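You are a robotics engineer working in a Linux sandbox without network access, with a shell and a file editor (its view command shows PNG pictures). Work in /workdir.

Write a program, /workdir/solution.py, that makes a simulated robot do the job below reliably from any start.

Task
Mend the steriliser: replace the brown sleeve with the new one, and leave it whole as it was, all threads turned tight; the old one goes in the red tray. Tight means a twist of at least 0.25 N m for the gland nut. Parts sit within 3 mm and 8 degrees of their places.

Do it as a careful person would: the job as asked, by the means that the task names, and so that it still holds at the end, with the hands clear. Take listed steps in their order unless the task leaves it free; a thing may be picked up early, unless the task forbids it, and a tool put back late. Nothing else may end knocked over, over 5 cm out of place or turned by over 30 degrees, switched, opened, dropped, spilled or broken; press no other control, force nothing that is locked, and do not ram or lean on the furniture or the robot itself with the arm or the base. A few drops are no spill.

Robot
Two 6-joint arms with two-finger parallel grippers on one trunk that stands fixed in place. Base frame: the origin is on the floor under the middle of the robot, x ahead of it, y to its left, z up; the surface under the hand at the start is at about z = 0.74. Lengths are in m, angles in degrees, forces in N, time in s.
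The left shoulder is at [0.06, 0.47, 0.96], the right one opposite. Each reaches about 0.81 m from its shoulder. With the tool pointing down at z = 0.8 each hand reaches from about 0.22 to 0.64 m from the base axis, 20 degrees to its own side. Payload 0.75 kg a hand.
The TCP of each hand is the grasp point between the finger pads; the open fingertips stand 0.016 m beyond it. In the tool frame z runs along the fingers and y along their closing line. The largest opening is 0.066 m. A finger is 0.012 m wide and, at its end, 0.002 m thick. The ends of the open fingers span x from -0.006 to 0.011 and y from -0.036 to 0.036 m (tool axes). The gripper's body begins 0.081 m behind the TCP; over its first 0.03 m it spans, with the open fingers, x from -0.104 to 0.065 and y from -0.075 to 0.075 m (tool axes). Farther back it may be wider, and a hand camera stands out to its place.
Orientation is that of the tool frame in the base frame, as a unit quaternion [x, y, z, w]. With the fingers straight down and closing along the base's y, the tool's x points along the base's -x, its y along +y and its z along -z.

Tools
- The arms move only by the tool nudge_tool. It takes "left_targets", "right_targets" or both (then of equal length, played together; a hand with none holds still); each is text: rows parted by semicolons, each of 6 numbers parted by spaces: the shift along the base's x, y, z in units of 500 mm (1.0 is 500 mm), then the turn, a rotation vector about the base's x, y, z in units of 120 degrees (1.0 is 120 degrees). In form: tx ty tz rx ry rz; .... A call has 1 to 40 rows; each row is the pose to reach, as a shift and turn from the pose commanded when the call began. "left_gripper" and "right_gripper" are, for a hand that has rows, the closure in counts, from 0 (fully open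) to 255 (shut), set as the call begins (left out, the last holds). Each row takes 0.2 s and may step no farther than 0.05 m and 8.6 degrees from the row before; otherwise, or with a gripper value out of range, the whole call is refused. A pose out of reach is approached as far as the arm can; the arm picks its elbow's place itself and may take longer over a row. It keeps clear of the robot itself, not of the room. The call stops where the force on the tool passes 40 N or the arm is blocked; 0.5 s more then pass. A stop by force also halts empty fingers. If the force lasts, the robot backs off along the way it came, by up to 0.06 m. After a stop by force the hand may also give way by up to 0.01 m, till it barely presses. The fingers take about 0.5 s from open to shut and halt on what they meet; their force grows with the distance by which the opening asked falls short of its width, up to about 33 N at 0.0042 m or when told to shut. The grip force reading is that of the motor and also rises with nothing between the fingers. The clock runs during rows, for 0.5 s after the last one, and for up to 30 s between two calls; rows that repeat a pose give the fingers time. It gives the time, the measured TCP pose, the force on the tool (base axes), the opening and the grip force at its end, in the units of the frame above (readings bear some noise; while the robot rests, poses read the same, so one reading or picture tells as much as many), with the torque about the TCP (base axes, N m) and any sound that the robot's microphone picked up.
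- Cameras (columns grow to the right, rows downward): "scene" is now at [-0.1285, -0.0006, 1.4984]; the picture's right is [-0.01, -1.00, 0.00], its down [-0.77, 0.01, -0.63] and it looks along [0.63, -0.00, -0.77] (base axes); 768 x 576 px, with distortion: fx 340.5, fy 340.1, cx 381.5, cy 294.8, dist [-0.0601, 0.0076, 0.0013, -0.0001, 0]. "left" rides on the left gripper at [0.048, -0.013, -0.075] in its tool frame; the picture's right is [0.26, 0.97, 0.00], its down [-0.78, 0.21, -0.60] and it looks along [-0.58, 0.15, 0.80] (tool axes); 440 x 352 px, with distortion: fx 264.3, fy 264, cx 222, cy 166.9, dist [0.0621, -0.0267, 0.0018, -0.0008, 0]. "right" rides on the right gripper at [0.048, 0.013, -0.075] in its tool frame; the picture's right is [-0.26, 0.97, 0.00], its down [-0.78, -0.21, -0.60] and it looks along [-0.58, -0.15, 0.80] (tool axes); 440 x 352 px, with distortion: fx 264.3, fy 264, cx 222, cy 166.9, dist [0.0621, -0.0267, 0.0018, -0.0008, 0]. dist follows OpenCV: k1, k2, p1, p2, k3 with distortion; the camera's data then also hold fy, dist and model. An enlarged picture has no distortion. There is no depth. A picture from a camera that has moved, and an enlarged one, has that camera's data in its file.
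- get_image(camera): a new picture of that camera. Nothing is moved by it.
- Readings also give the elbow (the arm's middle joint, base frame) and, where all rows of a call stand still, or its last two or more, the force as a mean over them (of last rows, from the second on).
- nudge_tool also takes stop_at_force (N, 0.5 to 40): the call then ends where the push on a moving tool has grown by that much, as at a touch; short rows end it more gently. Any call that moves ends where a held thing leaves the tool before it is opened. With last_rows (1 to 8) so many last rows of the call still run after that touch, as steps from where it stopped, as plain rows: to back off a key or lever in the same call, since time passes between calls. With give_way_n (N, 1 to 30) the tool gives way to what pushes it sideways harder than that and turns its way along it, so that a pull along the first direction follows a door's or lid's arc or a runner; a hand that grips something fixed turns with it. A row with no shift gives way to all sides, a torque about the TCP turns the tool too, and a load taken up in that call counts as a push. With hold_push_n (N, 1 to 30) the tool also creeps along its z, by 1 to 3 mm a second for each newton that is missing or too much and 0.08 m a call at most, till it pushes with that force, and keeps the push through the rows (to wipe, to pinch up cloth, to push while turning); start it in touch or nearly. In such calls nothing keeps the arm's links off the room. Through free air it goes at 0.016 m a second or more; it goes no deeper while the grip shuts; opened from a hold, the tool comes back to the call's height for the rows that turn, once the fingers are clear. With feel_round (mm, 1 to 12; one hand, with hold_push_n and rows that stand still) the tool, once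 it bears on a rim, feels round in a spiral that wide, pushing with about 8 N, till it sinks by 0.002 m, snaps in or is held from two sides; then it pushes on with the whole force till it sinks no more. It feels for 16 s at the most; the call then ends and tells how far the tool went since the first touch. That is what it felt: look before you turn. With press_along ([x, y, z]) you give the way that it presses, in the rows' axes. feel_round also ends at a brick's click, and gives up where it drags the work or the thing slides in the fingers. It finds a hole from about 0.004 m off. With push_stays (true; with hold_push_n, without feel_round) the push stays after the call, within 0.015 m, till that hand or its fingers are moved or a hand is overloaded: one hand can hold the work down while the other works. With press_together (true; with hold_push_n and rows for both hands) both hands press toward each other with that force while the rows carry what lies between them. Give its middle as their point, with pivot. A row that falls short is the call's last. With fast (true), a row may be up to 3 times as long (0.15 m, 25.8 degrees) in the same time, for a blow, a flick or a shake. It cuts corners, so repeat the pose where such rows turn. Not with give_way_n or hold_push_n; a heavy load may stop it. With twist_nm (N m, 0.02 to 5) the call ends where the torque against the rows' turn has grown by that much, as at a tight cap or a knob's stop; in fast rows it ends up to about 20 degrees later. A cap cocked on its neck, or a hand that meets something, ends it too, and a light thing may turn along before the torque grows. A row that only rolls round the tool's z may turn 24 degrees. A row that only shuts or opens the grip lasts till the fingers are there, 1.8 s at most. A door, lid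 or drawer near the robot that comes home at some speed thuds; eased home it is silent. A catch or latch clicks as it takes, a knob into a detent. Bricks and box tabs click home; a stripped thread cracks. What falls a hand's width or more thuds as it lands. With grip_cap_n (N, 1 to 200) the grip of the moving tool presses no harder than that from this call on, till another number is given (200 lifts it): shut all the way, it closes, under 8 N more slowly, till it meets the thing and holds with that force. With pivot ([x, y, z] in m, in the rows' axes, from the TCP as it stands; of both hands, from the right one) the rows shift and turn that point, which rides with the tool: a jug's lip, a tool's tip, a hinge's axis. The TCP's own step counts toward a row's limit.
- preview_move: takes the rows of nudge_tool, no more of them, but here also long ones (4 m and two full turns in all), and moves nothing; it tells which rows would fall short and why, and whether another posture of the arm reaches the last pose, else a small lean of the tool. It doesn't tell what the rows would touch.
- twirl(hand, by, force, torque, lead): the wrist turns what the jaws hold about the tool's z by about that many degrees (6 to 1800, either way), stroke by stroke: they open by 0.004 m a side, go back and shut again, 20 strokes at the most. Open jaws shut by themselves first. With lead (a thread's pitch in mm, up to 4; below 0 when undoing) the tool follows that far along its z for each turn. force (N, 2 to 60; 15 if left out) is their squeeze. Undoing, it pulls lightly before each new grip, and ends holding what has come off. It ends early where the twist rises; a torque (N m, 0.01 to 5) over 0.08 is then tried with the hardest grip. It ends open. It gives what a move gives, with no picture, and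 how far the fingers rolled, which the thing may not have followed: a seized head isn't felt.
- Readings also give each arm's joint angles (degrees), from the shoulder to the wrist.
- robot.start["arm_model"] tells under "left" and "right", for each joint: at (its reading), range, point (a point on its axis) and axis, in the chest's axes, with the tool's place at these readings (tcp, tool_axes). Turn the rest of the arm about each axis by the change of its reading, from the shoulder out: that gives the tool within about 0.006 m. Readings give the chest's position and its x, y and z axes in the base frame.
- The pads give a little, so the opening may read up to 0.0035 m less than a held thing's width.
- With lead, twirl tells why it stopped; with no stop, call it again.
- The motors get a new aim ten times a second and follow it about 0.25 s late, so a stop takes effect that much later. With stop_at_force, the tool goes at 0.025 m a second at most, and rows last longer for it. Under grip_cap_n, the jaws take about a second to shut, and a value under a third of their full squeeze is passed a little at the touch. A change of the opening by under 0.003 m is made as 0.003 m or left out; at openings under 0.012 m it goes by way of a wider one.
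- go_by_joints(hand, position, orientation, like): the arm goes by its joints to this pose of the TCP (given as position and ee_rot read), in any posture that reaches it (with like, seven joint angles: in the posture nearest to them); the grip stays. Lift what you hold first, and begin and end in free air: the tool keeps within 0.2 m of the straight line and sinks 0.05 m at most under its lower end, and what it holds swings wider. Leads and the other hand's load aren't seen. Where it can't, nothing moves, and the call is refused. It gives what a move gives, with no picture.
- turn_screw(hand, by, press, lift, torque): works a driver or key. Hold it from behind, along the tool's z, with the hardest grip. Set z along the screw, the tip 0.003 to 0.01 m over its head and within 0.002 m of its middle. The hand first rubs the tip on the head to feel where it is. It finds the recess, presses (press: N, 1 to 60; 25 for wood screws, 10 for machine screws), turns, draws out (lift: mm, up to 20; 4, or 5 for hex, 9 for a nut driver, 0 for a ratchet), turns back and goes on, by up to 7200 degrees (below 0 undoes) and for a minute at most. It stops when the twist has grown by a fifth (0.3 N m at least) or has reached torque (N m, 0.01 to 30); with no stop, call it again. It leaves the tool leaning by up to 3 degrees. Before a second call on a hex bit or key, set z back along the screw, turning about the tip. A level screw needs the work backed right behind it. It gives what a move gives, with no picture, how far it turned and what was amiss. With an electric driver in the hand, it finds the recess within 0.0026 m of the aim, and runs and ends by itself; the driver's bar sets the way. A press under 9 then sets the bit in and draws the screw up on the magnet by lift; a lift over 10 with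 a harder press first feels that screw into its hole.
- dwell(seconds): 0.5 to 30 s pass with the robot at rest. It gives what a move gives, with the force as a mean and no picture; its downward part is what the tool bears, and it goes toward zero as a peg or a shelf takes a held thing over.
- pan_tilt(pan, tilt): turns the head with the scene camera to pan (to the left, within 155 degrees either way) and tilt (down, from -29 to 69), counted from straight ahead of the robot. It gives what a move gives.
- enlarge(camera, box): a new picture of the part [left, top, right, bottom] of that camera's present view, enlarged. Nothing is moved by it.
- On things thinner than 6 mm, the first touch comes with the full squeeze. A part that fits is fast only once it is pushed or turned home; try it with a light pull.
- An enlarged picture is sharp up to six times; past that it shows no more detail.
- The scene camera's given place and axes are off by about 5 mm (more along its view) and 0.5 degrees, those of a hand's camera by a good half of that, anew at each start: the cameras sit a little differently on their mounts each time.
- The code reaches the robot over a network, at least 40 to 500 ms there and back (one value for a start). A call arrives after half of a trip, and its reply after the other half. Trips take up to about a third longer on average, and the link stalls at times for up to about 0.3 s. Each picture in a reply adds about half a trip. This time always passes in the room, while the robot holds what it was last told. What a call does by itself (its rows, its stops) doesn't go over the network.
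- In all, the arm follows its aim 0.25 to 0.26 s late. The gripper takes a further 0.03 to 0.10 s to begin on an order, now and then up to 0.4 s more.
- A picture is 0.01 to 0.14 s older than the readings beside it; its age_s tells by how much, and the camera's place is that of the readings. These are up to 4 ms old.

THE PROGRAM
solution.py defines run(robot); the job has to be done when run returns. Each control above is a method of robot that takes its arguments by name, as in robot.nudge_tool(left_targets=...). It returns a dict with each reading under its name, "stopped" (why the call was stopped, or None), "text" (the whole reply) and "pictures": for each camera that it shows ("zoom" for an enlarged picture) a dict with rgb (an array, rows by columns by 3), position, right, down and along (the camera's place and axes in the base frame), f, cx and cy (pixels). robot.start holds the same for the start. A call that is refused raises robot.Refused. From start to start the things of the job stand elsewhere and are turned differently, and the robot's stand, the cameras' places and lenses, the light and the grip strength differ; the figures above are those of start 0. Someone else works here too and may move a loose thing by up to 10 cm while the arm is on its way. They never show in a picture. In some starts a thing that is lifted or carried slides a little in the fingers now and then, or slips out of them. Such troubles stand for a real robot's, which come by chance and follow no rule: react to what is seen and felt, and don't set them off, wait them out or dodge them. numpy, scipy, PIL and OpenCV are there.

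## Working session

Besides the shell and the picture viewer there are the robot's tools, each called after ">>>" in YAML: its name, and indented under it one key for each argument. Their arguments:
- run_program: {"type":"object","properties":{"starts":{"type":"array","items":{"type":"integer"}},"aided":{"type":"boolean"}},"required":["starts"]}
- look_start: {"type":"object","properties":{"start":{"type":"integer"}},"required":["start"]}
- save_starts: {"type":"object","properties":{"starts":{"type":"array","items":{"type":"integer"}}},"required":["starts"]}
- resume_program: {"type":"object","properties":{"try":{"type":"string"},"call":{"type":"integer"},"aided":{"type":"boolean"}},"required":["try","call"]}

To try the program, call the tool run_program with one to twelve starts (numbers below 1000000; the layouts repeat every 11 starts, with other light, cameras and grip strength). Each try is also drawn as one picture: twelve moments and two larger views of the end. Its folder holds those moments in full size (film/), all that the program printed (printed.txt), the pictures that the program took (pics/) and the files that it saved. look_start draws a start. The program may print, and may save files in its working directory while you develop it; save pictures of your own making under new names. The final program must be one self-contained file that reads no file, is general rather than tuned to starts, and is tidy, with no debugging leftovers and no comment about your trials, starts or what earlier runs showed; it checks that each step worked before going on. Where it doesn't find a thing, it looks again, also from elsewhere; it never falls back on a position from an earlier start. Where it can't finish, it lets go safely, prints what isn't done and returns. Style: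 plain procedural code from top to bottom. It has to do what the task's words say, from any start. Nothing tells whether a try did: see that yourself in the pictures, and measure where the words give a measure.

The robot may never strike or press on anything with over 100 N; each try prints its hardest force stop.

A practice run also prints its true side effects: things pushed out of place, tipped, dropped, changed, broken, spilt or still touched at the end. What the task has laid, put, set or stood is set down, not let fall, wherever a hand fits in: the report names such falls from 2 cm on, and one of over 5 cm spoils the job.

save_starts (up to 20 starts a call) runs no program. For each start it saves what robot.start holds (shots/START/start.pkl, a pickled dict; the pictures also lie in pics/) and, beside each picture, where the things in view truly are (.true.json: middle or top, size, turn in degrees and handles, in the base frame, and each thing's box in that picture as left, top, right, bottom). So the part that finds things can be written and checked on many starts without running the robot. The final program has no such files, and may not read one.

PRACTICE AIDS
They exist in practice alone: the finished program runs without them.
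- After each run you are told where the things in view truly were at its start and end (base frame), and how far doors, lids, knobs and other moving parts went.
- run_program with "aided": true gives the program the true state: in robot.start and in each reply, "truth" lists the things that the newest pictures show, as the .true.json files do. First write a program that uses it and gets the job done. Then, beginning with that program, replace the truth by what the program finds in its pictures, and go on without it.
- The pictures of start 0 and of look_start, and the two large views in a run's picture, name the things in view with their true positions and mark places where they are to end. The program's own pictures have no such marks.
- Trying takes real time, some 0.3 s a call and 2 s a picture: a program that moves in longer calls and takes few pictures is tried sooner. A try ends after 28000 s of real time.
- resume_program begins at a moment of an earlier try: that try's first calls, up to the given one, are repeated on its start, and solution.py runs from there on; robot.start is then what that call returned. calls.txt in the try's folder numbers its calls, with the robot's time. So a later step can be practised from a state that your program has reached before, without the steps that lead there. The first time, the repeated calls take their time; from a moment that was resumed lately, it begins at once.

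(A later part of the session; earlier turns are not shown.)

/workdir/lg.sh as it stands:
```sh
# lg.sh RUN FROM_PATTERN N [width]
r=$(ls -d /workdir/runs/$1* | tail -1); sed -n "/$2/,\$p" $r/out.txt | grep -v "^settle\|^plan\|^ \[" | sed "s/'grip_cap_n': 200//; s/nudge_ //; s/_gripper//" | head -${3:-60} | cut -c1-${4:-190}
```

>>> run_program:
  starts: [33,34,35,36,37,38,39,40,41,42,43]
  aided: true

```text
start 33: the program ran to its end; ended at 980 s after 473 calls; force stops 0; side effects: none; picture: runs/030_start33/film.png
truly, at the start (base frame, m): new sleeve middle [0.421, 0.11, 0.823], turned -56.0 degrees; gland nut middle [0.436, -0.04, 0.9], turned -90.0 degrees; lamp cover middle [0.436, -0.04, 0.921], turned -90.0 degrees; scrap top [0.406, -0.235, 0.754], turned -90.0 degrees; red tray middle [0.406, -0.235, 0.765], turned -90.0 degrees; lamp chamber middle [0.436, -0.04, 0.822], turned -90.0 degrees; blue water sample middle [0.396, -0.395, 0.754], turned -178.0 degrees; beige work board middle [0.391, -0.04, 0.775], turned -90.0 degrees; brown sample box left side middle [0.399, -0.482, 0.741], turned to 0.0 degrees (shut 90.0, open 0.0); brown sample box left front ear middle [0.309, -0.482, 0.741], turned to -0.0 degrees (shut 90.0, open 0.0); steriliser leaflet middle [0.696, -0.099, 0.873], turned -86.0 degrees; brown sample box left back ear middle [0.487, -0.482, 0.741], turned to 0.0 degrees (shut 90.0, open 0.0)
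truly, at the end (base frame, m): new sleeve middle [0.437, -0.038, 0.842], turned -65.0 degrees; gland nut middle [0.436, -0.038, 0.9], turned -121.0 degrees; lamp cover middle [0.436, -0.038, 0.921], turned -100.0 degrees; brown sleeve middle [0.407, -0.233, 0.768], turned -89.0 degrees; scrap top [0.406, -0.235, 0.754], turned -90.0 degrees; brown sample box left front ear middle [0.309, -0.482, 0.741], turned to -0.0 degrees (shut 90.0, open 0.0); blue water sample middle [0.396, -0.395, 0.754], turned -178.0 degrees; brown sample box left side middle [0.399, -0.482, 0.741], turned to 0.0 degrees (shut 90.0, open 0.0); brown sample box inner wall middle [0.262, -0.585, 0.741], turned to 0.0 degrees (shut 90.0, open 0.0); brown sample box wall top middle [0.286, -0.585, 0.741], turned to -0.0 degrees (shut 90.0, open 0.0); brown sample box front wall middle [0.311, -0.585, 0.741], turned to -0.0 degrees (shut 90.0, open 0.0); brown sample box middle [0.399, -0.585, 0.741], turned -90.0 degrees; brown sample box left back ear middle [0.487, -0.482, 0.741], turned to 0.0 degrees (shut 90.0, open 0.0); red tray middle [0.406, -0.235, 0.765], turned -90.0 degrees; brown sample box right front ear middle [0.309, -0.688, 0.741], turned to -0.0 degrees (shut 90.0, open 0.0)
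truly, parts that move: brown sample box left side turns from 90 (shut) to 0 (open) degrees: 0 at the start, 0 to 0 on the way, 0 at the end; brown sample box left front ear turns from 90 (shut) to 0 (open) degrees: -0 at the start, -0 to -0 on the way, -0 at the end; brown sample box left back ear turns from 90 (shut) to 0 (open) degrees: 0 at the start, 0 to 0 on the way, 0 at the end; brown sample box inner wall turns from 90 (shut) to 0 (open) degrees: 0 at the start, 0 to 0 on the way, 0 at the end; brown sample box wall top turns from 90 (shut) to 0 (open) degrees: -0 at the start, -0 to -0 on the way, -0 at the end; brown sample box front wall turns from 90 (shut) to 0 (open) degrees: -0 at the start, -0 to -0 on the way, -0 at the end; brown sample box right front ear turns from 90 (shut) to 0 (open) degrees: -0 at the start, -0 to -0 on the way, -0 at the end; brown sample box back wall turns from 90 (shut) to 0 (open) degrees: -0 at the start, -0 to -0 on the way, -0 at the end
The steriliser is mended.

start 34: the program ran to its end; ended at 914 s after 493 calls; force stops 0; side effects: none; picture: runs/030_start34/film.png
truly, at the start (base frame, m): new sleeve middle [0.548, 0.157, 0.794], turned 67.0 degrees; gland nut middle [0.386, 0.11, 0.9], turned -90.0 degrees; lamp cover middle [0.386, 0.11, 0.921], turned -90.0 degrees; scrap top [0.356, -0.085, 0.754], turned -90.0 degrees; lamp chamber middle [0.386, 0.11, 0.822], turned -90.0 degrees; red tray middle [0.356, -0.085, 0.765], turned -90.0 degrees; beige work board middle [0.341, 0.11, 0.775], turned -90.0 degrees; blue water sample middle [0.347, -0.245, 0.754], turned -178.0 degrees; steriliser leaflet middle [0.664, 0.082, 0.873], turned -82.0 degrees; brown sample box left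 front ear middle [0.259, -0.332, 0.741], turned to -0.0 degrees (shut 90.0, open 0.0); brown sample box left side middle [0.349, -0.332, 0.741], turned to 0.0 degrees (shut 90.0, open 0.0)
truly, at the end (base frame, m): new sleeve middle [0.363, 0.03, 0.764], turned 102.0 degrees; gland nut middle [0.388, 0.113, 0.9], turned -82.0 degrees; lamp cover middle [0.388, 0.113, 0.921], turned -111.0 degrees; scrap top [0.357, -0.086, 0.754], turned -90.0 degrees; brown sample box front wall middle [0.261, -0.435, 0.741], turned to -0.0 degrees (shut 90.0, open 0.0); brown sample box wall top middle [0.236, -0.435, 0.741], turned to -0.0 degrees (shut 90.0, open 0.0); brown sample box inner wall middle [0.212, -0.435, 0.741], turned to 0.0 degrees (shut 90.0, open 0.0); brown sample box middle [0.349, -0.435, 0.741], turned -90.0 degrees; brown sample box right front ear middle [0.259, -0.538, 0.741], turned to -0.0 degrees (shut 90.0, open 0.0); brown sample box left front ear middle [0.259, -0.332, 0.741], turned to -0.0 degrees (shut 90.0, open 0.0); brown sample box right side middle [0.35, -0.538, 0.741], turned to 0.0 degrees (shut 90.0, open 0.0); brown sample box left side middle [0.349, -0.332, 0.741], turned to 0.0 degrees (shut 90.0, open 0.0); brown sample box back wall middle [0.438, -0.435, 0.741], turned to -0.0 degrees (shut 90.0, open 0.0); red water sample middle [0.287, -0.635, 0.754], turned 174.0 degrees; blue water sample middle [0.347, -0.245, 0.754], turned -178.0 degrees; brown sample box right back ear middle [0.437, -0.538, 0.741], turned to 0.0 degrees (shut 90.0, open 0.0)
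truly, parts that move: brown sample box left front ear turns from 90 (shut) to 0 (open) degrees: -0 at the start, -0 to -0 on the way, -0 at the end; brown sample box left side turns from 90 (shut) to 0 (open) degrees: 0 at the start, 0 to 0 on the way, 0 at the end; brown sample box front wall turns from 90 (shut) to 0 (open) degrees: -0 at the start, -0 to -0 on the way, -0 at the end; brown sample box wall top turns from 90 (shut) to 0 (open) degrees: -0 at the start, -0 to -0 on the way, -0 at the end; brown sample box inner wall turns from 90 (shut) to 0 (open) degrees: 0 at the start, 0 to 0 on the way, 0 at the end; brown sample box right front ear turns from 90 (shut) to 0 (open) degrees: -0 at the start, -0 to -0 on the way, -0 at the end; brown sample box right side turns from 90 (shut) to 0 (open) degrees: 0 at the start, 0 to 0 on the way, 0 at the end; brown sample box back wall turns from 90 (shut) to 0 (open) degrees: -0 at the start, -0 to -0 on the way, -0 at the end
The steriliser is mended.

start 35: the program ran to its end; ended at 729 s after 426 calls; force stops 0; side effects: none; picture: runs/030_start35/film.png
truly, at the start (base frame, m): new sleeve middle [0.538, 0.267, 0.823], turned 131.0 degrees; gland nut middle [0.436, 0.16, 0.9], turned -90.0 degrees; lamp cover middle [0.436, 0.16, 0.921], turned -90.0 degrees; scrap top [0.406, -0.035, 0.754], turned -90.0 degrees; red tray middle [0.406, -0.035, 0.765], turned -90.0 degrees; blue water sample middle [0.396, -0.195, 0.754], turned -178.0 degrees; lamp chamber middle [0.436, 0.16, 0.822], turned -90.0 degrees; brown sample box left front ear middle [0.309, -0.282, 0.741], turned to -0.0 degrees (shut 90.0, open 0.0); beige work board middle [0.391, 0.16, 0.775], turned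 -90.0 degrees; brown sample box left side middle [0.399, -0.282, 0.741], turned to 0.0 degrees (shut 90.0, open 0.0); brown sample box left back ear middle [0.487, -0.282, 0.741], turned to 0.0 degrees (shut 90.0, open 0.0)
truly, at the end (base frame, m): new sleeve middle [0.438, 0.158, 0.842], turned 90.0 degrees; gland nut middle [0.438, 0.158, 0.9], turned -65.0 degrees; lamp cover middle [0.438, 0.158, 0.921], turned -91.0 degrees; brown sleeve middle [0.407, -0.031, 0.768], turned 88.0 degrees; scrap top [0.406, -0.035, 0.754], turned -90.0 degrees; brown sample box inner wall middle [0.262, -0.385, 0.741], turned to 0.0 degrees (shut 90.0, open 0.0); brown sample box wall top middle [0.286, -0.385, 0.741], turned to -0.0 degrees (shut 90.0, open 0.0); brown sample box right front ear middle [0.309, -0.488, 0.741], turned to -0.0 degrees (shut 90.0, open 0.0); brown sample box front wall middle [0.311, -0.385, 0.741], turned to -0.0 degrees (shut 90.0, open 0.0); red water sample middle [0.336, -0.585, 0.754], turned 174.0 degrees; brown sample box right side middle [0.399, -0.488, 0.741], turned to 0.0 degrees (shut 90.0, open 0.0); brown sample box middle [0.399, -0.385, 0.741], turned -90.0 degrees; brown sample box left front ear middle [0.309, -0.282, 0.741], turned to -0.0 degrees (shut 90.0, open 0.0); brown sample box left side middle [0.399, -0.282, 0.741], turned to 0.0 degrees (shut 90.0, open 0.0); brown sample box right back ear middle [0.487, -0.488, 0.741], turned to 0.0 degrees (shut 90.0, open 0.0); brown sample box back wall middle [0.488, -0.385, 0.741], turned to -0.0 degrees (shut 90.0, open 0.0)
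truly, parts that move: brown sample box left front ear turns from 90 (shut) to 0 (open) degrees: -0 at the start, -0 to -0 on the way, -0 at the end; brown sample box left side turns from 90 (shut) to 0 (open) degrees: 0 at the start, 0 to 0 on the way, 0 at the end; brown sample box left back ear turns from 90 (shut) to 0 (open) degrees: 0 at the start, 0 to 0 on the way, 0 at the end; brown sample box inner wall turns from 90 (shut) to 0 (open) degrees: 0 at the start, 0 to 0 on the way, 0 at the end; brown sample box wall top turns from 90 (shut) to 0 (open) degrees: -0 at the start, -0 to -0 on the way, -0 at the end; brown sample box right front ear turns from 90 (shut) to 0 (open) degrees: -0 at the start, -0 to -0 on the way, -0 at the end; brown sample box front wall turns from 90 (shut) to 0 (open) degrees: -0 at the start, -0 to -0 on the way, -0 at the end; brown sample box right side turns from 90 (shut) to 0 (open) degrees: 0 at the start, 0 to 0 on the way, 0 at the end
The steriliser is mended.

start 36: the program ran to its end; ended at 927 s after 470 calls; force stops 0; side effects: none; picture: runs/030_start36/film.png
truly, at the start (base frame, m): new sleeve middle [0.406, 0.173, 0.823], turned 124.0 degrees; gland nut middle [0.436, 0.06, 0.9], turned -90.0 degrees; lamp cover middle [0.436, 0.06, 0.921], turned -90.0 degrees; scrap top [0.406, -0.135, 0.754], turned -90.0 degrees; red tray middle [0.406, -0.135, 0.765], turned -90.0 degrees; lamp chamber middle [0.436, 0.06, 0.822], turned -90.0 degrees; beige work board middle [0.391, 0.06, 0.775], turned -90.0 degrees; blue water sample middle [0.397, -0.295, 0.754], turned -178.0 degrees; brown sample box left front ear middle [0.309, -0.382, 0.741], turned to -0.0 degrees (shut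 90.0, open 0.0)
truly, at the end (base frame, m): new sleeve middle [0.436, 0.061, 0.842], turned 75.0 degrees; gland nut middle [0.436, 0.06, 0.9], turned -82.0 degrees; lamp cover middle [0.436, 0.06, 0.921], turned -101.0 degrees; brown sleeve middle [0.41, -0.131, 0.768], turned -89.0 degrees; scrap top [0.406, -0.135, 0.754], turned -90.0 degrees; brown sample box inner wall middle [0.262, -0.485, 0.741], turned to 0.0 degrees (shut 90.0, open 0.0); brown sample box wall top middle [0.286, -0.485, 0.741], turned to -0.0 degrees (shut 90.0, open 0.0); brown sample box front wall middle [0.311, -0.485, 0.741], turned to -0.0 degrees (shut 90.0, open 0.0); brown sample box left front ear middle [0.309, -0.382, 0.741], turned to -0.0 degrees (shut 90.0, open 0.0); brown sample box middle [0.399, -0.485, 0.741], turned -90.0 degrees; brown sample box left side middle [0.399, -0.382, 0.741], turned to 0.0 degrees (shut 90.0, open 0.0); brown sample box right front ear middle [0.309, -0.588, 0.741], turned to -0.0 degrees (shut 90.0, open 0.0); blue water sample middle [0.397, -0.295, 0.754], turned -178.0 degrees; brown sample box right side middle [0.4, -0.588, 0.741], turned to 0.0 degrees (shut 90.0, open 0.0); brown sample box back wall middle [0.488, -0.485, 0.741], turned to -0.0 degrees (shut 90.0, open 0.0); brown sample box left back ear middle [0.487, -0.382, 0.741], turned to 0.0 degrees (shut 90.0, open 0.0)
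truly, parts that move: brown sample box left front ear turns from 90 (shut) to 0 (open) degrees: -0 at the start, -0 to -0 on the way, -0 at the end; brown sample box inner wall turns from 90 (shut) to 0 (open) degrees: 0 at the start, 0 to 0 on the way, 0 at the end; brown sample box wall top turns from 90 (shut) to 0 (open) degrees: -0 at the start, -0 to -0 on the way, -0 at the end; brown sample box front wall turns from 90 (shut) to 0 (open) degrees: -0 at the start, -0 to -0 on the way, -0 at the end; brown sample box left side turns from 90 (shut) to 0 (open) degrees: 0 at the start, 0 to 0 on the way, 0 at the end; brown sample box right front ear turns from 90 (shut) to 0 (open) degrees: -0 at the start, -0 to -0 on the way, -0 at the end; brown sample box right side turns from 90 (shut) to 0 (open) degrees: 0 at the start, 0 to 0 on the way, 0 at the end; brown sample box back wall turns from 90 (shut) to 0 (open) degrees: -0 at the start, -0 to -0 on the way, -0 at the end
The steriliser is mended.

start 37: the program ran to its end; ended at 855 s after 483 calls; force stops 0; side effects: none; picture: runs/030_start37/film.png
truly, at the start (base frame, m): new sleeve middle [0.412, 0.214, 0.823], turned -66.0 degrees; gland nut middle [0.436, 0.06, 0.9], turned -90.0 degrees; lamp cover middle [0.436, 0.06, 0.921], turned -90.0 degrees; scrap top [0.406, -0.135, 0.754], turned -90.0 degrees; red tray middle [0.406, -0.135, 0.765], turned -90.0 degrees; lamp chamber middle [0.436, 0.06, 0.822], turned -90.0 degrees; beige work board middle [0.391, 0.06, 0.775], turned -90.0 degrees; blue water sample middle [0.396, -0.295, 0.754], turned -178.0 degrees; brown sample box left front ear middle [0.309, -0.382, 0.741], turned to -0.0 degrees (shut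 90.0, open 0.0)
truly, at the end (base frame, m): new sleeve middle [0.439, 0.058, 0.842], turned -88.0 degrees; gland nut middle [0.439, 0.058, 0.9], turned -42.0 degrees; lamp cover middle [0.439, 0.058, 0.921], turned -81.0 degrees; brown sleeve middle [0.407, -0.13, 0.768], turned 90.0 degrees; scrap top [0.406, -0.135, 0.754], turned -90.0 degrees; brown sample box inner wall middle [0.262, -0.485, 0.741], turned to 0.0 degrees (shut 90.0, open 0.0); brown sample box wall top middle [0.286, -0.485, 0.741], turned to -0.0 degrees (shut 90.0, open 0.0); brown sample box front wall middle [0.311, -0.485, 0.741], turned to -0.0 degrees (shut 90.0, open 0.0); brown sample box left front ear middle [0.309, -0.382, 0.741], turned to -0.0 degrees (shut 90.0, open 0.0); brown sample box middle [0.399, -0.485, 0.741], turned -90.0 degrees; brown sample box left side middle [0.399, -0.382, 0.741], turned to 0.0 degrees (shut 90.0, open 0.0); brown sample box right front ear middle [0.309, -0.588, 0.741], turned to -0.0 degrees (shut 90.0, open 0.0); blue water sample middle [0.396, -0.295, 0.754], turned -178.0 degrees; brown sample box right side middle [0.399, -0.588, 0.741], turned to 0.0 degrees (shut 90.0, open 0.0); brown sample box back wall middle [0.488, -0.485, 0.741], turned to -0.0 degrees (shut 90.0, open 0.0); brown sample box left back ear middle [0.487, -0.382, 0.741], turned to 0.0 degrees (shut 90.0, open 0.0)
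truly, parts that move: brown sample box left front ear turns from 90 (shut) to 0 (open) degrees: -0 at the start, -0 to -0 on the way, -0 at the end; brown sample box inner wall turns from 90 (shut) to 0 (open) degrees: 0 at the start, 0 to 0 on the way, 0 at the end; brown sample box wall top turns from 90 (shut) to 0 (open) degrees: -0 at the start, -0 to -0 on the way, -0 at the end; brown sample box front wall turns from 90 (shut) to 0 (open) degrees: -0 at the start, -0 to -0 on the way, -0 at the end; brown sample box left side turns from 90 (shut) to 0 (open) degrees: 0 at the start, 0 to 0 on the way, 0 at the end; brown sample box right front ear turns from 90 (shut) to 0 (open) degrees: -0 at the start, -0 to -0 on the way, -0 at the end; brown sample box right side turns from 90 (shut) to 0 (open) degrees: 0 at the start, 0 to 0 on the way, 0 at the end; brown sample box back wall turns from 90 (shut) to 0 (open) degrees: -0 at the start, -0 to -0 on the way, -0 at the end
The steriliser is mended.

start 38: the program ran to its end; ended at 815 s after 457 calls; force stops 0; side effects: none; picture: runs/030_start38/film.png
truly, at the start (base frame, m): new sleeve middle [0.385, 0.185, 0.823], turned 47.0 degrees; gland nut middle [0.386, 0.01, 0.9], turned -90.0 degrees; lamp cover middle [0.386, 0.01, 0.921], turned -90.0 degrees; scrap top [0.356, -0.185, 0.754], turned -90.0 degrees; lamp chamber middle [0.386, 0.01, 0.822], turned -90.0 degrees; red tray middle [0.356, -0.185, 0.765], turned -90.0 degrees; beige work board middle [0.341, 0.01, 0.775], turned -90.0 degrees; blue water sample middle [0.346, -0.345, 0.754], turned -178.0 degrees; steriliser leaflet middle [0.641, 0.011, 0.873], turned -82.0 degrees
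truly, at the end (base frame, m): new sleeve middle [0.383, 0.013, 0.842], turned 70.0 degrees; gland nut middle [0.384, 0.013, 0.9], turned -91.0 degrees; lamp cover middle [0.384, 0.013, 0.921], turned -108.0 degrees; brown sleeve middle [0.356, -0.186, 0.768], turned -90.0 degrees; scrap top [0.356, -0.185, 0.754], turned -90.0 degrees; brown sample box left front ear middle [0.259, -0.432, 0.741], turned to -0.0 degrees (shut 90.0, open 0.0); brown sample box left side middle [0.349, -0.432, 0.741], turned to 0.0 degrees (shut 90.0, open 0.0); blue water sample middle [0.346, -0.345, 0.754], turned -178.0 degrees; brown sample box front wall middle [0.261, -0.535, 0.741], turned to -0.0 degrees (shut 90.0, open 0.0); brown sample box wall top middle [0.236, -0.535, 0.741], turned to -0.0 degrees (shut 90.0, open 0.0); brown sample box inner wall middle [0.212, -0.535, 0.741], turned to 0.0 degrees (shut 90.0, open 0.0); brown sample box middle [0.349, -0.535, 0.741], turned -90.0 degrees; brown sample box left back ear middle [0.437, -0.432, 0.741], turned to 0.0 degrees (shut 90.0, open 0.0); brown sample box back wall middle [0.438, -0.535, 0.741], turned to -0.0 degrees (shut 90.0, open 0.0); brown sample box right front ear middle [0.259, -0.638, 0.741], turned to -0.0 degrees (shut 90.0, open 0.0); brown sample box right side middle [0.349, -0.638, 0.741], turned to 0.0 degrees (shut 90.0, open 0.0)
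truly, parts that move: brown sample box left front ear turns from 90 (shut) to 0 (open) degrees: -0 at the start, -0 to -0 on the way, -0 at the end; brown sample box left side turns from 90 (shut) to 0 (open) degrees: 0 at the start, 0 to 0 on the way, 0 at the end; brown sample box front wall turns from 90 (shut) to 0 (open) degrees: -0 at the start, -0 to -0 on the way, -0 at the end; brown sample box wall top turns from 90 (shut) to 0 (open) degrees: -0 at the start, -0 to -0 on the way, -0 at the end; brown sample box inner wall turns from 90 (shut) to 0 (open) degrees: 0 at the start, 0 to 0 on the way, 0 at the end; brown sample box left back ear turns from 90 (shut) to 0 (open) degrees: 0 at the start, 0 to 0 on the way, 0 at the end; brown sample box back wall turns from 90 (shut) to 0 (open) degrees: -0 at the start, -0 to -0 on the way, -0 at the end; brown sample box right front ear turns from 90 (shut) to 0 (open) degrees: -0 at the start, -0 to -0 on the way, -0 at the end
The steriliser is mended.

start 39: the program ran to its end; ended at 836 s after 433 calls; force stops 0; side effects: none; picture: runs/030_start39/film.png
truly, at the start (base frame, m): new sleeve middle [0.528, 0.211, 0.823], turned -168.0 degrees; gland nut middle [0.486, 0.11, 0.9], turned -90.0 degrees; lamp cover middle [0.486, 0.11, 0.921], turned -90.0 degrees; scrap top [0.456, -0.085, 0.754], turned -90.0 degrees; red tray middle [0.456, -0.085, 0.765], turned -90.0 degrees; lamp chamber middle [0.486, 0.11, 0.822], turned -90.0 degrees; beige work board middle [0.441, 0.11, 0.775], turned -90.0 degrees; blue water sample middle [0.446, -0.245, 0.754], turned -178.0 degrees; brown sample box left front ear middle [0.359, -0.332, 0.741], turned to -0.0 degrees (shut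 90.0, open 0.0)
truly, at the end (base frame, m): new sleeve middle [0.487, 0.111, 0.842], turned 172.0 degrees; gland nut middle [0.486, 0.111, 0.9], turned -40.0 degrees; lamp cover middle [0.486, 0.111, 0.921], turned -93.0 degrees; brown sleeve middle [0.457, -0.084, 0.768], turned 89.0 degrees; scrap top [0.456, -0.085, 0.754], turned -90.0 degrees; brown sample box inner wall middle [0.312, -0.435, 0.741], turned to 0.0 degrees (shut 90.0, open 0.0); brown sample box wall top middle [0.336, -0.435, 0.741], turned to -0.0 degrees (shut 90.0, open 0.0); brown sample box front wall middle [0.361, -0.435, 0.741], turned to -0.0 degrees (shut 90.0, open 0.0); brown sample box right front ear middle [0.359, -0.538, 0.741], turned to -0.0 degrees (shut 90.0, open 0.0); brown sample box left front ear middle [0.359, -0.332, 0.741], turned to -0.0 degrees (shut 90.0, open 0.0); brown sample box middle [0.449, -0.435, 0.741], turned -90.0 degrees; brown sample box right side middle [0.449, -0.538, 0.741], turned to 0.0 degrees (shut 90.0, open 0.0); brown sample box left side middle [0.449, -0.332, 0.741], turned to 0.0 degrees (shut 90.0, open 0.0); red water sample middle [0.386, -0.635, 0.754], turned 174.0 degrees; blue water sample middle [0.446, -0.245, 0.754], turned -178.0 degrees
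truly, parts that move: brown sample box left front ear turns from 90 (shut) to 0 (open) degrees: -0 at the start, -0 to -0 on the way, -0 at the end; brown sample box left side turns from 90 (shut) to 0 (open) degrees: 0 at the start, 0 to 0 on the way, 0 at the end; brown sample box inner wall turns from 90 (shut) to 0 (open) degrees: 0 at the start, 0 to 0 on the way, 0 at the end; brown sample box wall top turns from 90 (shut) to 0 (open) degrees: -0 at the start, -0 to -0 on the way, -0 at the end; brown sample box front wall turns from 90 (shut) to 0 (open) degrees: -0 at the start, -0 to -0 on the way, -0 at the end; brown sample box right front ear turns from 90 (shut) to 0 (open) degrees: -0 at the start, -0 to -0 on the way, -0 at the end; brown sample box right side turns from 90 (shut) to 0 (open) degrees: 0 at the start, 0 to 0 on the way, 0 at the end; brown sample box back wall turns from 90 (shut) to 0 (open) degrees: -0 at the start, -0 to -0 on the way, -0 at the end
The steriliser is mended.

start 40: the program ran to its end; ended at 749 s after 439 calls; force stops 0; side effects: none; picture: runs/030_start40/film.png
truly, at the start (base frame, m): new sleeve middle [0.536, 0.099, 0.823], turned -94.0 degrees; gland nut middle [0.436, 0.11, 0.9], turned -90.0 degrees; lamp cover middle [0.436, 0.11, 0.921], turned -90.0 degrees; scrap top [0.406, -0.085, 0.754], turned -90.0 degrees; red tray middle [0.406, -0.085, 0.765], turned -90.0 degrees; lamp chamber middle [0.436, 0.11, 0.822], turned -90.0 degrees; blue water sample middle [0.396, -0.245, 0.754], turned -178.0 degrees; beige work board middle [0.391, 0.11, 0.775], turned -90.0 degrees; brown sample box left front ear middle [0.309, -0.332, 0.741], turned to -0.0 degrees (shut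 90.0, open 0.0); brown sample box left side middle [0.399, -0.332, 0.741], turned to 0.0 degrees (shut 90.0, open 0.0)
truly, at the end (base frame, m): new sleeve middle [0.435, 0.111, 0.842], turned -88.0 degrees; gland nut middle [0.434, 0.111, 0.9], turned -21.0 degrees; lamp cover middle [0.434, 0.111, 0.921], turned -109.0 degrees; brown sleeve middle [0.407, -0.089, 0.768], turned 83.0 degrees; scrap top [0.405, -0.081, 0.754], turned -92.0 degrees; brown sample box wall top middle [0.286, -0.435, 0.741], turned to -0.0 degrees (shut 90.0, open 0.0); brown sample box inner wall middle [0.262, -0.435, 0.741], turned to 0.0 degrees (shut 90.0, open 0.0); brown sample box front wall middle [0.311, -0.435, 0.741], turned to -0.0 degrees (shut 90.0, open 0.0); brown sample box right front ear middle [0.309, -0.538, 0.741], turned to -0.0 degrees (shut 90.0, open 0.0); brown sample box left front ear middle [0.309, -0.332, 0.741], turned to -0.0 degrees (shut 90.0, open 0.0); brown sample box middle [0.399, -0.435, 0.741], turned -90.0 degrees; brown sample box right side middle [0.399, -0.538, 0.741], turned to 0.0 degrees (shut 90.0, open 0.0); brown sample box left side middle [0.399, -0.332, 0.741], turned to 0.0 degrees (shut 90.0, open 0.0); red water sample middle [0.336, -0.635, 0.754], turned 174.0 degrees; blue water sample middle [0.396, -0.245, 0.754], turned -178.0 degrees; brown sample box back wall middle [0.488, -0.435, 0.741], turned to -0.0 degrees (shut 90.0, open 0.0)
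truly, parts that move: brown sample box left front ear turns from 90 (shut) to 0 (open) degrees: -0 at the start, -0 to -0 on the way, -0 at the end; brown sample box left side turns from 90 (shut) to 0 (open) degrees: 0 at the start, 0 to 0 on the way, 0 at the end; brown sample box inner wall turns from 90 (shut) to 0 (open) degrees: 0 at the start, 0 to 0 on the way, 0 at the end; brown sample box wall top turns from 90 (shut) to 0 (open) degrees: -0 at the start, -0 to -0 on the way, -0 at the end; brown sample box front wall turns from 90 (shut) to 0 (open) degrees: -0 at the start, -0 to -0 on the way, -0 at the end; brown sample box right front ear turns from 90 (shut) to 0 (open) degrees: -0 at the start, -0 to -0 on the way, -0 at the end; brown sample box right side turns from 90 (shut) to 0 (open) degrees: 0 at the start, 0 to 0 on the way, 0 at the end; brown sample box back wall turns from 90 (shut) to 0 (open) degrees: -0 at the start, -0 to -0 on the way, -0 at the end
The steriliser is mended.

start 41: the program ran to its end; ended at 594 s after 337 calls; force stops 0; side effects: none; picture: runs/030_start41/film.png
truly, at the start (base frame, m): new sleeve middle [0.453, 0.202, 0.823], turned -141.0 degrees; gland nut middle [0.436, -0.04, 0.9], turned -90.0 degrees; lamp cover middle [0.436, -0.04, 0.921], turned -90.0 degrees; scrap top [0.406, -0.235, 0.754], turned -90.0 degrees; red tray middle [0.406, -0.235, 0.765], turned -90.0 degrees; lamp chamber middle [0.436, -0.04, 0.822], turned -90.0 degrees; beige work board middle [0.391, -0.04, 0.775], turned -90.0 degrees; blue water sample middle [0.396, -0.395, 0.754], turned -178.0 degrees; brown sample box left front ear middle [0.309, -0.482, 0.741], turned to -0.0 degrees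 (shut 90.0, open 0.0); brown sample box left side middle [0.399, -0.482, 0.741], turned to 0.0 degrees (shut 90.0, open 0.0)
truly, at the end (base frame, m): new sleeve middle [0.453, 0.202, 0.823], turned -141.0 degrees; lamp tube middle [0.361, 0.135, 0.824], turned -41.0 degrees; gland nut middle [0.276, 0.078, 0.763], turned -24.0 degrees; lamp cover middle [0.306, -0.039, 0.766], turned -80.0 degrees; brown sleeve middle [0.405, -0.225, 0.768], turned -89.0 degrees; scrap top [0.406, -0.235, 0.754], turned -90.0 degrees; brown sample box left front ear middle [0.309, -0.482, 0.741], turned to -0.0 degrees (shut 90.0, open 0.0); blue water sample middle [0.396, -0.395, 0.754], turned -178.0 degrees; brown sample box left side middle [0.399, -0.482, 0.741], turned to 0.0 degrees (shut 90.0, open 0.0); brown sample box inner wall middle [0.262, -0.585, 0.741], turned to 0.0 degrees (shut 90.0, open 0.0); brown sample box wall top middle [0.286, -0.585, 0.741], turned to -0.0 degrees (shut 90.0, open 0.0); brown sample box front wall middle [0.311, -0.585, 0.741], turned to -0.0 degrees (shut 90.0, open 0.0); brown sample box middle [0.399, -0.585, 0.741], turned -90.0 degrees; red tray middle [0.406, -0.235, 0.765], turned -90.0 degrees; brown sample box left back ear middle [0.487, -0.482, 0.741], turned to 0.0 degrees (shut 90.0, open 0.0); brown sample box right front ear middle [0.309, -0.688, 0.741], turned to -0.0 degrees (shut 90.0, open 0.0)
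truly, parts that move: brown sample box left front ear turns from 90 (shut) to 0 (open) degrees: -0 at the start, -0 to -0 on the way, -0 at the end; brown sample box left side turns from 90 (shut) to 0 (open) degrees: 0 at the start, 0 to 0 on the way, 0 at the end; brown sample box inner wall turns from 90 (shut) to 0 (open) degrees: 0 at the start, 0 to 0 on the way, 0 at the end; brown sample box wall top turns from 90 (shut) to 0 (open) degrees: -0 at the start, -0 to -0 on the way, -0 at the end; brown sample box front wall turns from 90 (shut) to 0 (open) degrees: -0 at the start, -0 to -0 on the way, -0 at the end; brown sample box left back ear turns from 90 (shut) to 0 (open) degrees: 0 at the start, 0 to 0 on the way, 0 at the end; brown sample box right front ear turns from 90 (shut) to 0 (open) degrees: -0 at the start, -0 to -0 on the way, -0 at the end; brown sample box back wall turns from 90 (shut) to 0 (open) degrees: -0 at the start, -0 to -0 on the way, -0 at the end
Trying again: the old sleeve is not where it was
Trying again: the old sleeve is not where it was
Trying again: the old sleeve is not where it was
Trying again: the old sleeve is not where it was
Trying again: the old sleeve is not where it was
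Trying again: the old sleeve is not where it was
Trying again: the old sleeve is not where it was
Stopped: the old sleeve did not get to its place
Not done: lay the brown sleeve in the red tray; fit the new sleeve; tighten the gland nut; put the lamp back; press the cover on

start 42: the program ran to its end; ended at 737 s after 415 calls; force stops 0; side effects: none; picture: runs/030_start42/film.png
truly, at the start (base frame, m): new sleeve middle [0.3, -0.035, 0.823], turned -90.0 degrees; gland nut middle [0.386, 0.01, 0.9], turned -90.0 degrees; lamp cover middle [0.386, 0.01, 0.921], turned -90.0 degrees; scrap top [0.356, -0.185, 0.754], turned -90.0 degrees; lamp chamber middle [0.386, 0.01, 0.822], turned -90.0 degrees; beige work board middle [0.341, 0.01, 0.775], turned -90.0 degrees; red tray middle [0.356, -0.185, 0.765], turned -90.0 degrees; steriliser leaflet middle [0.641, 0.082, 0.873], turned -100.0 degrees; blue water sample middle [0.346, -0.345, 0.754], turned -178.0 degrees
truly, at the end (base frame, m): new sleeve middle [0.316, -0.056, 0.764], turned -122.0 degrees; lamp tube middle [0.312, 0.185, 0.824], turned -58.0 degrees; gland nut middle [0.228, 0.041, 0.763], turned 169.0 degrees; lamp cover middle [0.287, 0.1, 0.766], turned -60.0 degrees; brown sleeve middle [0.225, 0.19, 0.823], turned 5.0 degrees; scrap top [0.356, -0.185, 0.754], turned -90.0 degrees; brown sample box left front ear middle [0.259, -0.432, 0.741], turned to -0.0 degrees (shut 90.0, open 0.0); brown sample box front wall middle [0.261, -0.535, 0.741], turned to -0.0 degrees (shut 90.0, open 0.0); brown sample box left side middle [0.349, -0.432, 0.741], turned to 0.0 degrees (shut 90.0, open 0.0); brown sample box wall top middle [0.236, -0.535, 0.741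], turned to -0.0 degrees (shut 90.0, open 0.0); blue water sample middle [0.346, -0.345, 0.754], turned -178.0 degrees; brown sample box inner wall middle [0.212, -0.535, 0.741], turned to 0.0 degrees (shut 90.0, open 0.0); brown sample box middle [0.349, -0.535, 0.741], turned -90.0 degrees; brown sample box left back ear middle [0.437, -0.432, 0.741], turned to 0.0 degrees (shut 90.0, open 0.0); brown sample box right front ear middle [0.259, -0.638, 0.741], turned to -0.0 degrees (shut 90.0, open 0.0); brown sample box back wall middle [0.438, -0.535, 0.741], turned to -0.0 degrees (shut 90.0, open 0.0)
truly, parts that move: brown sample box left front ear turns from 90 (shut) to 0 (open) degrees: -0 at the start, -0 to -0 on the way, -0 at the end; brown sample box left side turns from 90 (shut) to 0 (open) degrees: 0 at the start, 0 to 0 on the way, 0 at the end; brown sample box front wall turns from 90 (shut) to 0 (open) degrees: -0 at the start, -0 to -0 on the way, -0 at the end; brown sample box wall top turns from 90 (shut) to 0 (open) degrees: -0 at the start, -0 to -0 on the way, -0 at the end; brown sample box inner wall turns from 90 (shut) to 0 (open) degrees: 0 at the start, 0 to 0 on the way, 0 at the end; brown sample box left back ear turns from 90 (shut) to 0 (open) degrees: 0 at the start, 0 to 0 on the way, 0 at the end; brown sample box back wall turns from 90 (shut) to 0 (open) degrees: -0 at the start, -0 to -0 on the way, -0 at the end; brown sample box right front ear turns from 90 (shut) to 0 (open) degrees: -0 at the start, -0 to -0 on the way, -0 at the end
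Trying again: the fingers missed the new sleeve
Trying again: the chamber is not where it was
Trying again: the chamber is not where it was
Trying again: the chamber is not where it was
Trying again: the chamber is not where it was
Trying again: the chamber is not where it was
Trying again: the chamber is not where it was
Trying again: the chamber is not where it was
Stopped: the new sleeve did not get to its place
Not done: fit the new sleeve; tighten the gland nut; put the lamp back; press the cover on

start 43: the program ran to its end; ended at 780 s after 459 calls; force stops 0; side effects: none; picture: runs/030_start43/film.png
truly, at the start (base frame, m): new sleeve middle [0.339, 0.062, 0.823], turned 97.0 degrees; gland nut middle [0.436, 0.06, 0.9], turned -90.0 degrees; lamp cover middle [0.436, 0.06, 0.921], turned -90.0 degrees; scrap top [0.406, -0.135, 0.754], turned -90.0 degrees; lamp chamber middle [0.436, 0.06, 0.822], turned -90.0 degrees; beige work board middle [0.391, 0.06, 0.775], turned -90.0 degrees; red tray middle [0.406, -0.135, 0.765], turned -90.0 degrees; blue water sample middle [0.397, -0.295, 0.754], turned -178.0 degrees
truly, at the end (base frame, m): new sleeve middle [0.435, 0.058, 0.842], turned 49.0 degrees; gland nut middle [0.435, 0.058, 0.9], turned -91.0 degrees; lamp cover middle [0.435, 0.058, 0.921], turned -74.0 degrees; brown sleeve middle [0.406, -0.133, 0.768], turned -81.0 degrees; scrap top [0.406, -0.135, 0.754], turned -90.0 degrees; brown sample box inner wall middle [0.262, -0.485, 0.741], turned to 0.0 degrees (shut 90.0, open 0.0); brown sample box wall top middle [0.286, -0.485, 0.741], turned to -0.0 degrees (shut 90.0, open 0.0); brown sample box front wall middle [0.311, -0.485, 0.741], turned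 to -0.0 degrees (shut 90.0, open 0.0); brown sample box left front ear middle [0.309, -0.382, 0.741], turned to -0.0 degrees (shut 90.0, open 0.0); brown sample box middle [0.399, -0.485, 0.741], turned -90.0 degrees; brown sample box left side middle [0.399, -0.382, 0.741], turned to 0.0 degrees (shut 90.0, open 0.0); brown sample box right front ear middle [0.309, -0.588, 0.741], turned to -0.0 degrees (shut 90.0, open 0.0); blue water sample middle [0.397, -0.295, 0.754], turned -178.0 degrees; brown sample box right side middle [0.4, -0.588, 0.741], turned to 0.0 degrees (shut 90.0, open 0.0); brown sample box back wall middle [0.488, -0.485, 0.741], turned to -0.0 degrees (shut 90.0, open 0.0); brown sample box left back ear middle [0.487, -0.382, 0.741], turned to 0.0 degrees (shut 90.0, open 0.0)
truly, parts that move: brown sample box inner wall turns from 90 (shut) to 0 (open) degrees: 0 at the start, 0 to 0 on the way, 0 at the end; brown sample box wall top turns from 90 (shut) to 0 (open) degrees: -0 at the start, -0 to -0 on the way, -0 at the end; brown sample box front wall turns from 90 (shut) to 0 (open) degrees: -0 at the start, -0 to -0 on the way, -0 at the end; brown sample box left front ear turns from 90 (shut) to 0 (open) degrees: -0 at the start, -0 to -0 on the way, -0 at the end; brown sample box left side turns from 90 (shut) to 0 (open) degrees: 0 at the start, 0 to 0 on the way, 0 at the end; brown sample box right front ear turns from 90 (shut) to 0 (open) degrees: -0 at the start, -0 to -0 on the way, -0 at the end; brown sample box right side turns from 90 (shut) to 0 (open) degrees: 0 at the start, 0 to 0 on the way, 0 at the end; brown sample box back wall turns from 90 (shut) to 0 (open) degrees: -0 at the start, -0 to -0 on the way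, -0 at the end
The steriliser is mended.
```

```bash
cd /workdir; sh lg.sh 030_start34 "===== new sleeve" 62 175
```

```text
===== new sleeve chamber
match chamber [231] 0.76 moved [ 0.02  0.01 -0.03  0.   -0.   -0.01] 
match tray [232] 0.82 moved [ 0.03 -0.   -0.01  0.    0.   -0.  ] 
match new sleeve [233] 0.67 moved [-0.03  0.01  0.03  0.    0.06 -0.  ] ERR [-0.1  0.4  1.5] tilt 46.6/47
confirm new sleeve 0.6707 0.4756
match lamp [234] 0.8 moved [-0.04 -0.02  0.04  0.    0.    0.  ] ERR [2.6 1.4 0.5] tilt 3.2/0
confirm lamp 0.7992 0.83
match nut [235] 0.47 moved [ 0.05 -0.03 -0.1  -0.    0.01 -0.  ] ERR [-0.5  0.4 -0.6] tilt 0.0/0
confirm nut 0.4706 1.0
match cover [236] 0.74 moved [-0.07 -0.03  0.09 -0.02  0.06  0.  ] ERR [-0.4  0.3  1.4] tilt 0.1/0
confirm cover 0.7409 1.0
  #237 t431 l {'left': 61, } p [-132.9  334.2  358. ] F [0.1, -0.4, 0.1] Tz 0.06 o 0.0503 0.0
travel left 1 0.0213 17
  #238 t436 l  p [178.7  52.6 139.3] F [-3.4, 2.5, -0.8] Tz 0.01 o 0.0503 0.0
match new sleeve [239] 0.75 moved [ 0.68 -0.98 -1.07  0.06 -0.01 -0.06] ERR [ 0.6 -0.7  0.4] tilt 46.6/47
  #240 t438 l  p [198.9  50.4 118.9] F [-2.0, 0.4, -0.5] Tz 0.01 o 0.0503 0.2
match new sleeve [241] 0.76 moved [ 0.09 -0.24 -0.53  0.36 -0.08 -0.38] ERR [-0.1 -0.5  1. ] tilt 46.5/47
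  #242 t441 l  p [209.4  45.4 100.7] F [-3.4, 2.4, 0.1] Tz 0.01 o 0.0503 0.1
  #243 t443 l {'left': 255, } p [210.3  45.  101. ] F [-0.1, -0.7, 0.5] Tz 0.02 o 0.0216 29.1
  #244 t445 l  p [210.7  45.2 130.5] F [1.7, -1.0, -1.4] Tz 0.02 o 0.0216 29.0
match new sleeve [245, 246] 0.5 moved [ 0.7   1.83 -0.25  0.29  1.41 -0.27] ERR [ 0.2 -0.1 -0. ] tilt 47.9/49
travel left 11 0.004 23
  #247 t453 l  p [ -7.3  -7.1 304.3] F [2.1, -5.6, 0.4] Tz 0.05 o 0.0216 29.2
match chamber [248] 0.52 moved [ 0.24  0.1  -0.01  0.    0.    0.28] ERR [ 0.3 -0.4  0.3] tilt 0.0/0
travel right 1 0.0131 16
  #249 t459 r  p [   1.9 -240.5  235.3] F [-2.0, -1.3, -0.1] Tz 0.02 o 0.066 0.0
match chamber [251] 0.67 moved [-0.27  1.75 -1.4  -0.03 -0.05  0.  ] ERR [-0.2  1.3 -1.1] tilt 0.1/0
match new sleeve [250, 251] 0.55 moved [1.24 4.22 3.2  0.2  0.15 0.02] ERR [-0.   5.2  4.5] tilt 0.4/1
  #252 t461 l  p [ -7.8 -10.6 299. ] F [-1.4, 3.8, -2.5] Tz -0.11 o 0.0216 28.8
  #253 t463 l  p [ -8.6  -9.9 303.3] F [1.2, -2.9, -2.1] Tz -0.07 o 0.0216 29.0
  #254 t464 l  p [ -8.7 -10.9 302.9] F [-0.2, 4.3, -1.2] Tz -0.12 o 0.0216 29.1
  #255 t466 l  p [ -8.7 -10.9 302.9] F [0.0, -1.9, 0.4] Tz -0.02 o 0.0216 28.6
match chamber [257] 0.68 moved [-0.21  1.65 -1.47 -0.03 -0.04  0.  ] ERR [-0.2  1.2 -1.1] tilt 0.0/0
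match new sleeve [256, 257] 0.58 moved [-0.09  5.03  2.33  0.34  0.07  0.05] ERR [0.1 9.5 6.4] tilt 0.3/1
line up new sleeve [-0.2  -4.27 -3.52 -0.24  0.13  0.  ]
  #258 t468 l  p [ -8.2 -14.3 298.4] F [-1.0, 3.2, -1.4] Tz -0.03 o 0.0216 29.3
  #259 t470 l  p [ -8.2 -14.9 299.7] F [-1.5, 3.7, -3.2] Tz -0.07 o 0.0216 29.0
  #260 t471 l  p [ -8.1 -14.7 300.4] F [0.5, -1.7, -0.3] Tz -0.1 o 0.0216 29.1
  #261 t473 l  p [ -8.6 -14.5 300. ] F [0.6, -2.3, -0.8] Tz -0.06 o 0.0216 28.9
match chamber [263] 0.63 moved [-0.25  1.49 -1.38 -0.02 -0.05  0.  ] ERR [-0.2  1.  -1. ] tilt 0.0/0
match new sleeve [262, 263] 0.5 moved [-0.26  3.53  2.53  0.31  0.14  0.03] ERR [ 0.3 13.6  8.9] tilt 0.3/1
line up new sleeve [-0.33 -3.47 -3.09 -0.24  0.09  0.  ]
  #264 t476 l  p [ -8.2 -16.9 297. ] F [-1.2, 6.0, -1.6] Tz -0.1 o 0.0216 29.1
match chamber [266] 0.56 moved [-0.4   1.01 -0.84 -0.01 -0.04  0.  ] ERR [-0.4  0.5 -0.5] tilt 0.0/0
match new sleeve [265, 266] 0.41 moved [ 0.44  2.9   2.28  0.03 -0.13  0.03] ERR [-0.2 15.9 11.1] tilt 0.1/1
match new sleeve [265, 266] 0.47 moved [ 0.57  8.18  3.15  1.95 -0.21  0.35] ERR [-0.2 18.7 11.9] tilt 2.0/1
line up new sleeve [-0.85 -8.71 -3.12 -1.96  0.12  0.  ]
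  #267 t479 l  p [ -9.2 -20.6 293.3] F [-0.4, 1.4, -1.3] Tz 0.12 o 0.0216 29.0
  #268 t480 l  p [ -9.3 -20.6 293.6] F [-0.6, 4.0, -1.7] Tz 0.05 o 0.0216 29.1
  #269 t482 l  p [ -8.9 -21.7 295.2] F [0.7, -3.1, -0.1] Tz 0.11 o 0.0216 28.9
  #270 t483 l  p [ -8.8 -20.9 294.1] F [1.5, -6.9, 0.4] Tz 0.1 o 0.0216 28.7
match chamber [272] 0.6 moved [-0.35  0.48 -0.41 -0.03 -0.05 -0.  ] ERR [-0.3  0.  -0.1] tilt 0.1/0
match new sleeve [271, 272] 0.39 moved [-0.06  6.39  2.78  1.74  0.13  0.06] ERR [ 0.  23.7 13.9] tilt 1.7/3
match new sleeve [271, 272] 0.39 moved [ -0.12   1.6  -11.    -0.97   0.16   0.42] ERR [-0.  22.4  0.2] tilt 1.0/3
line up new sleeve [ 0.35 -6.4  -2.1  -1.72 -0.21  0.  ]
  #273 t488 l  p [ -8.7 -23.7 265.6] F [-0.4, -2.5, 2.2] Tz 0.07 o 0.0216 28.9
lower 0.89
  #274 t495 l {'stop_at_force': 20} p [-11.3 -29.3 170. ] F [-3.7, 1.4, 15.2] Tz -0.05 o 0.0215 29.5
lower 17.2063
  #275 t498 l  p [ -8.9 -29.7 169.8] F [4.6, -10.1, 7.4] Tz -0.01 o 0.0214 28.8
lower 17.0485
  #276 t501 l  p [ -7.6 -29.7 169.7] F [2.4, -9.2, 8.8] Tz -0.06 o 0.0214 29.3
```

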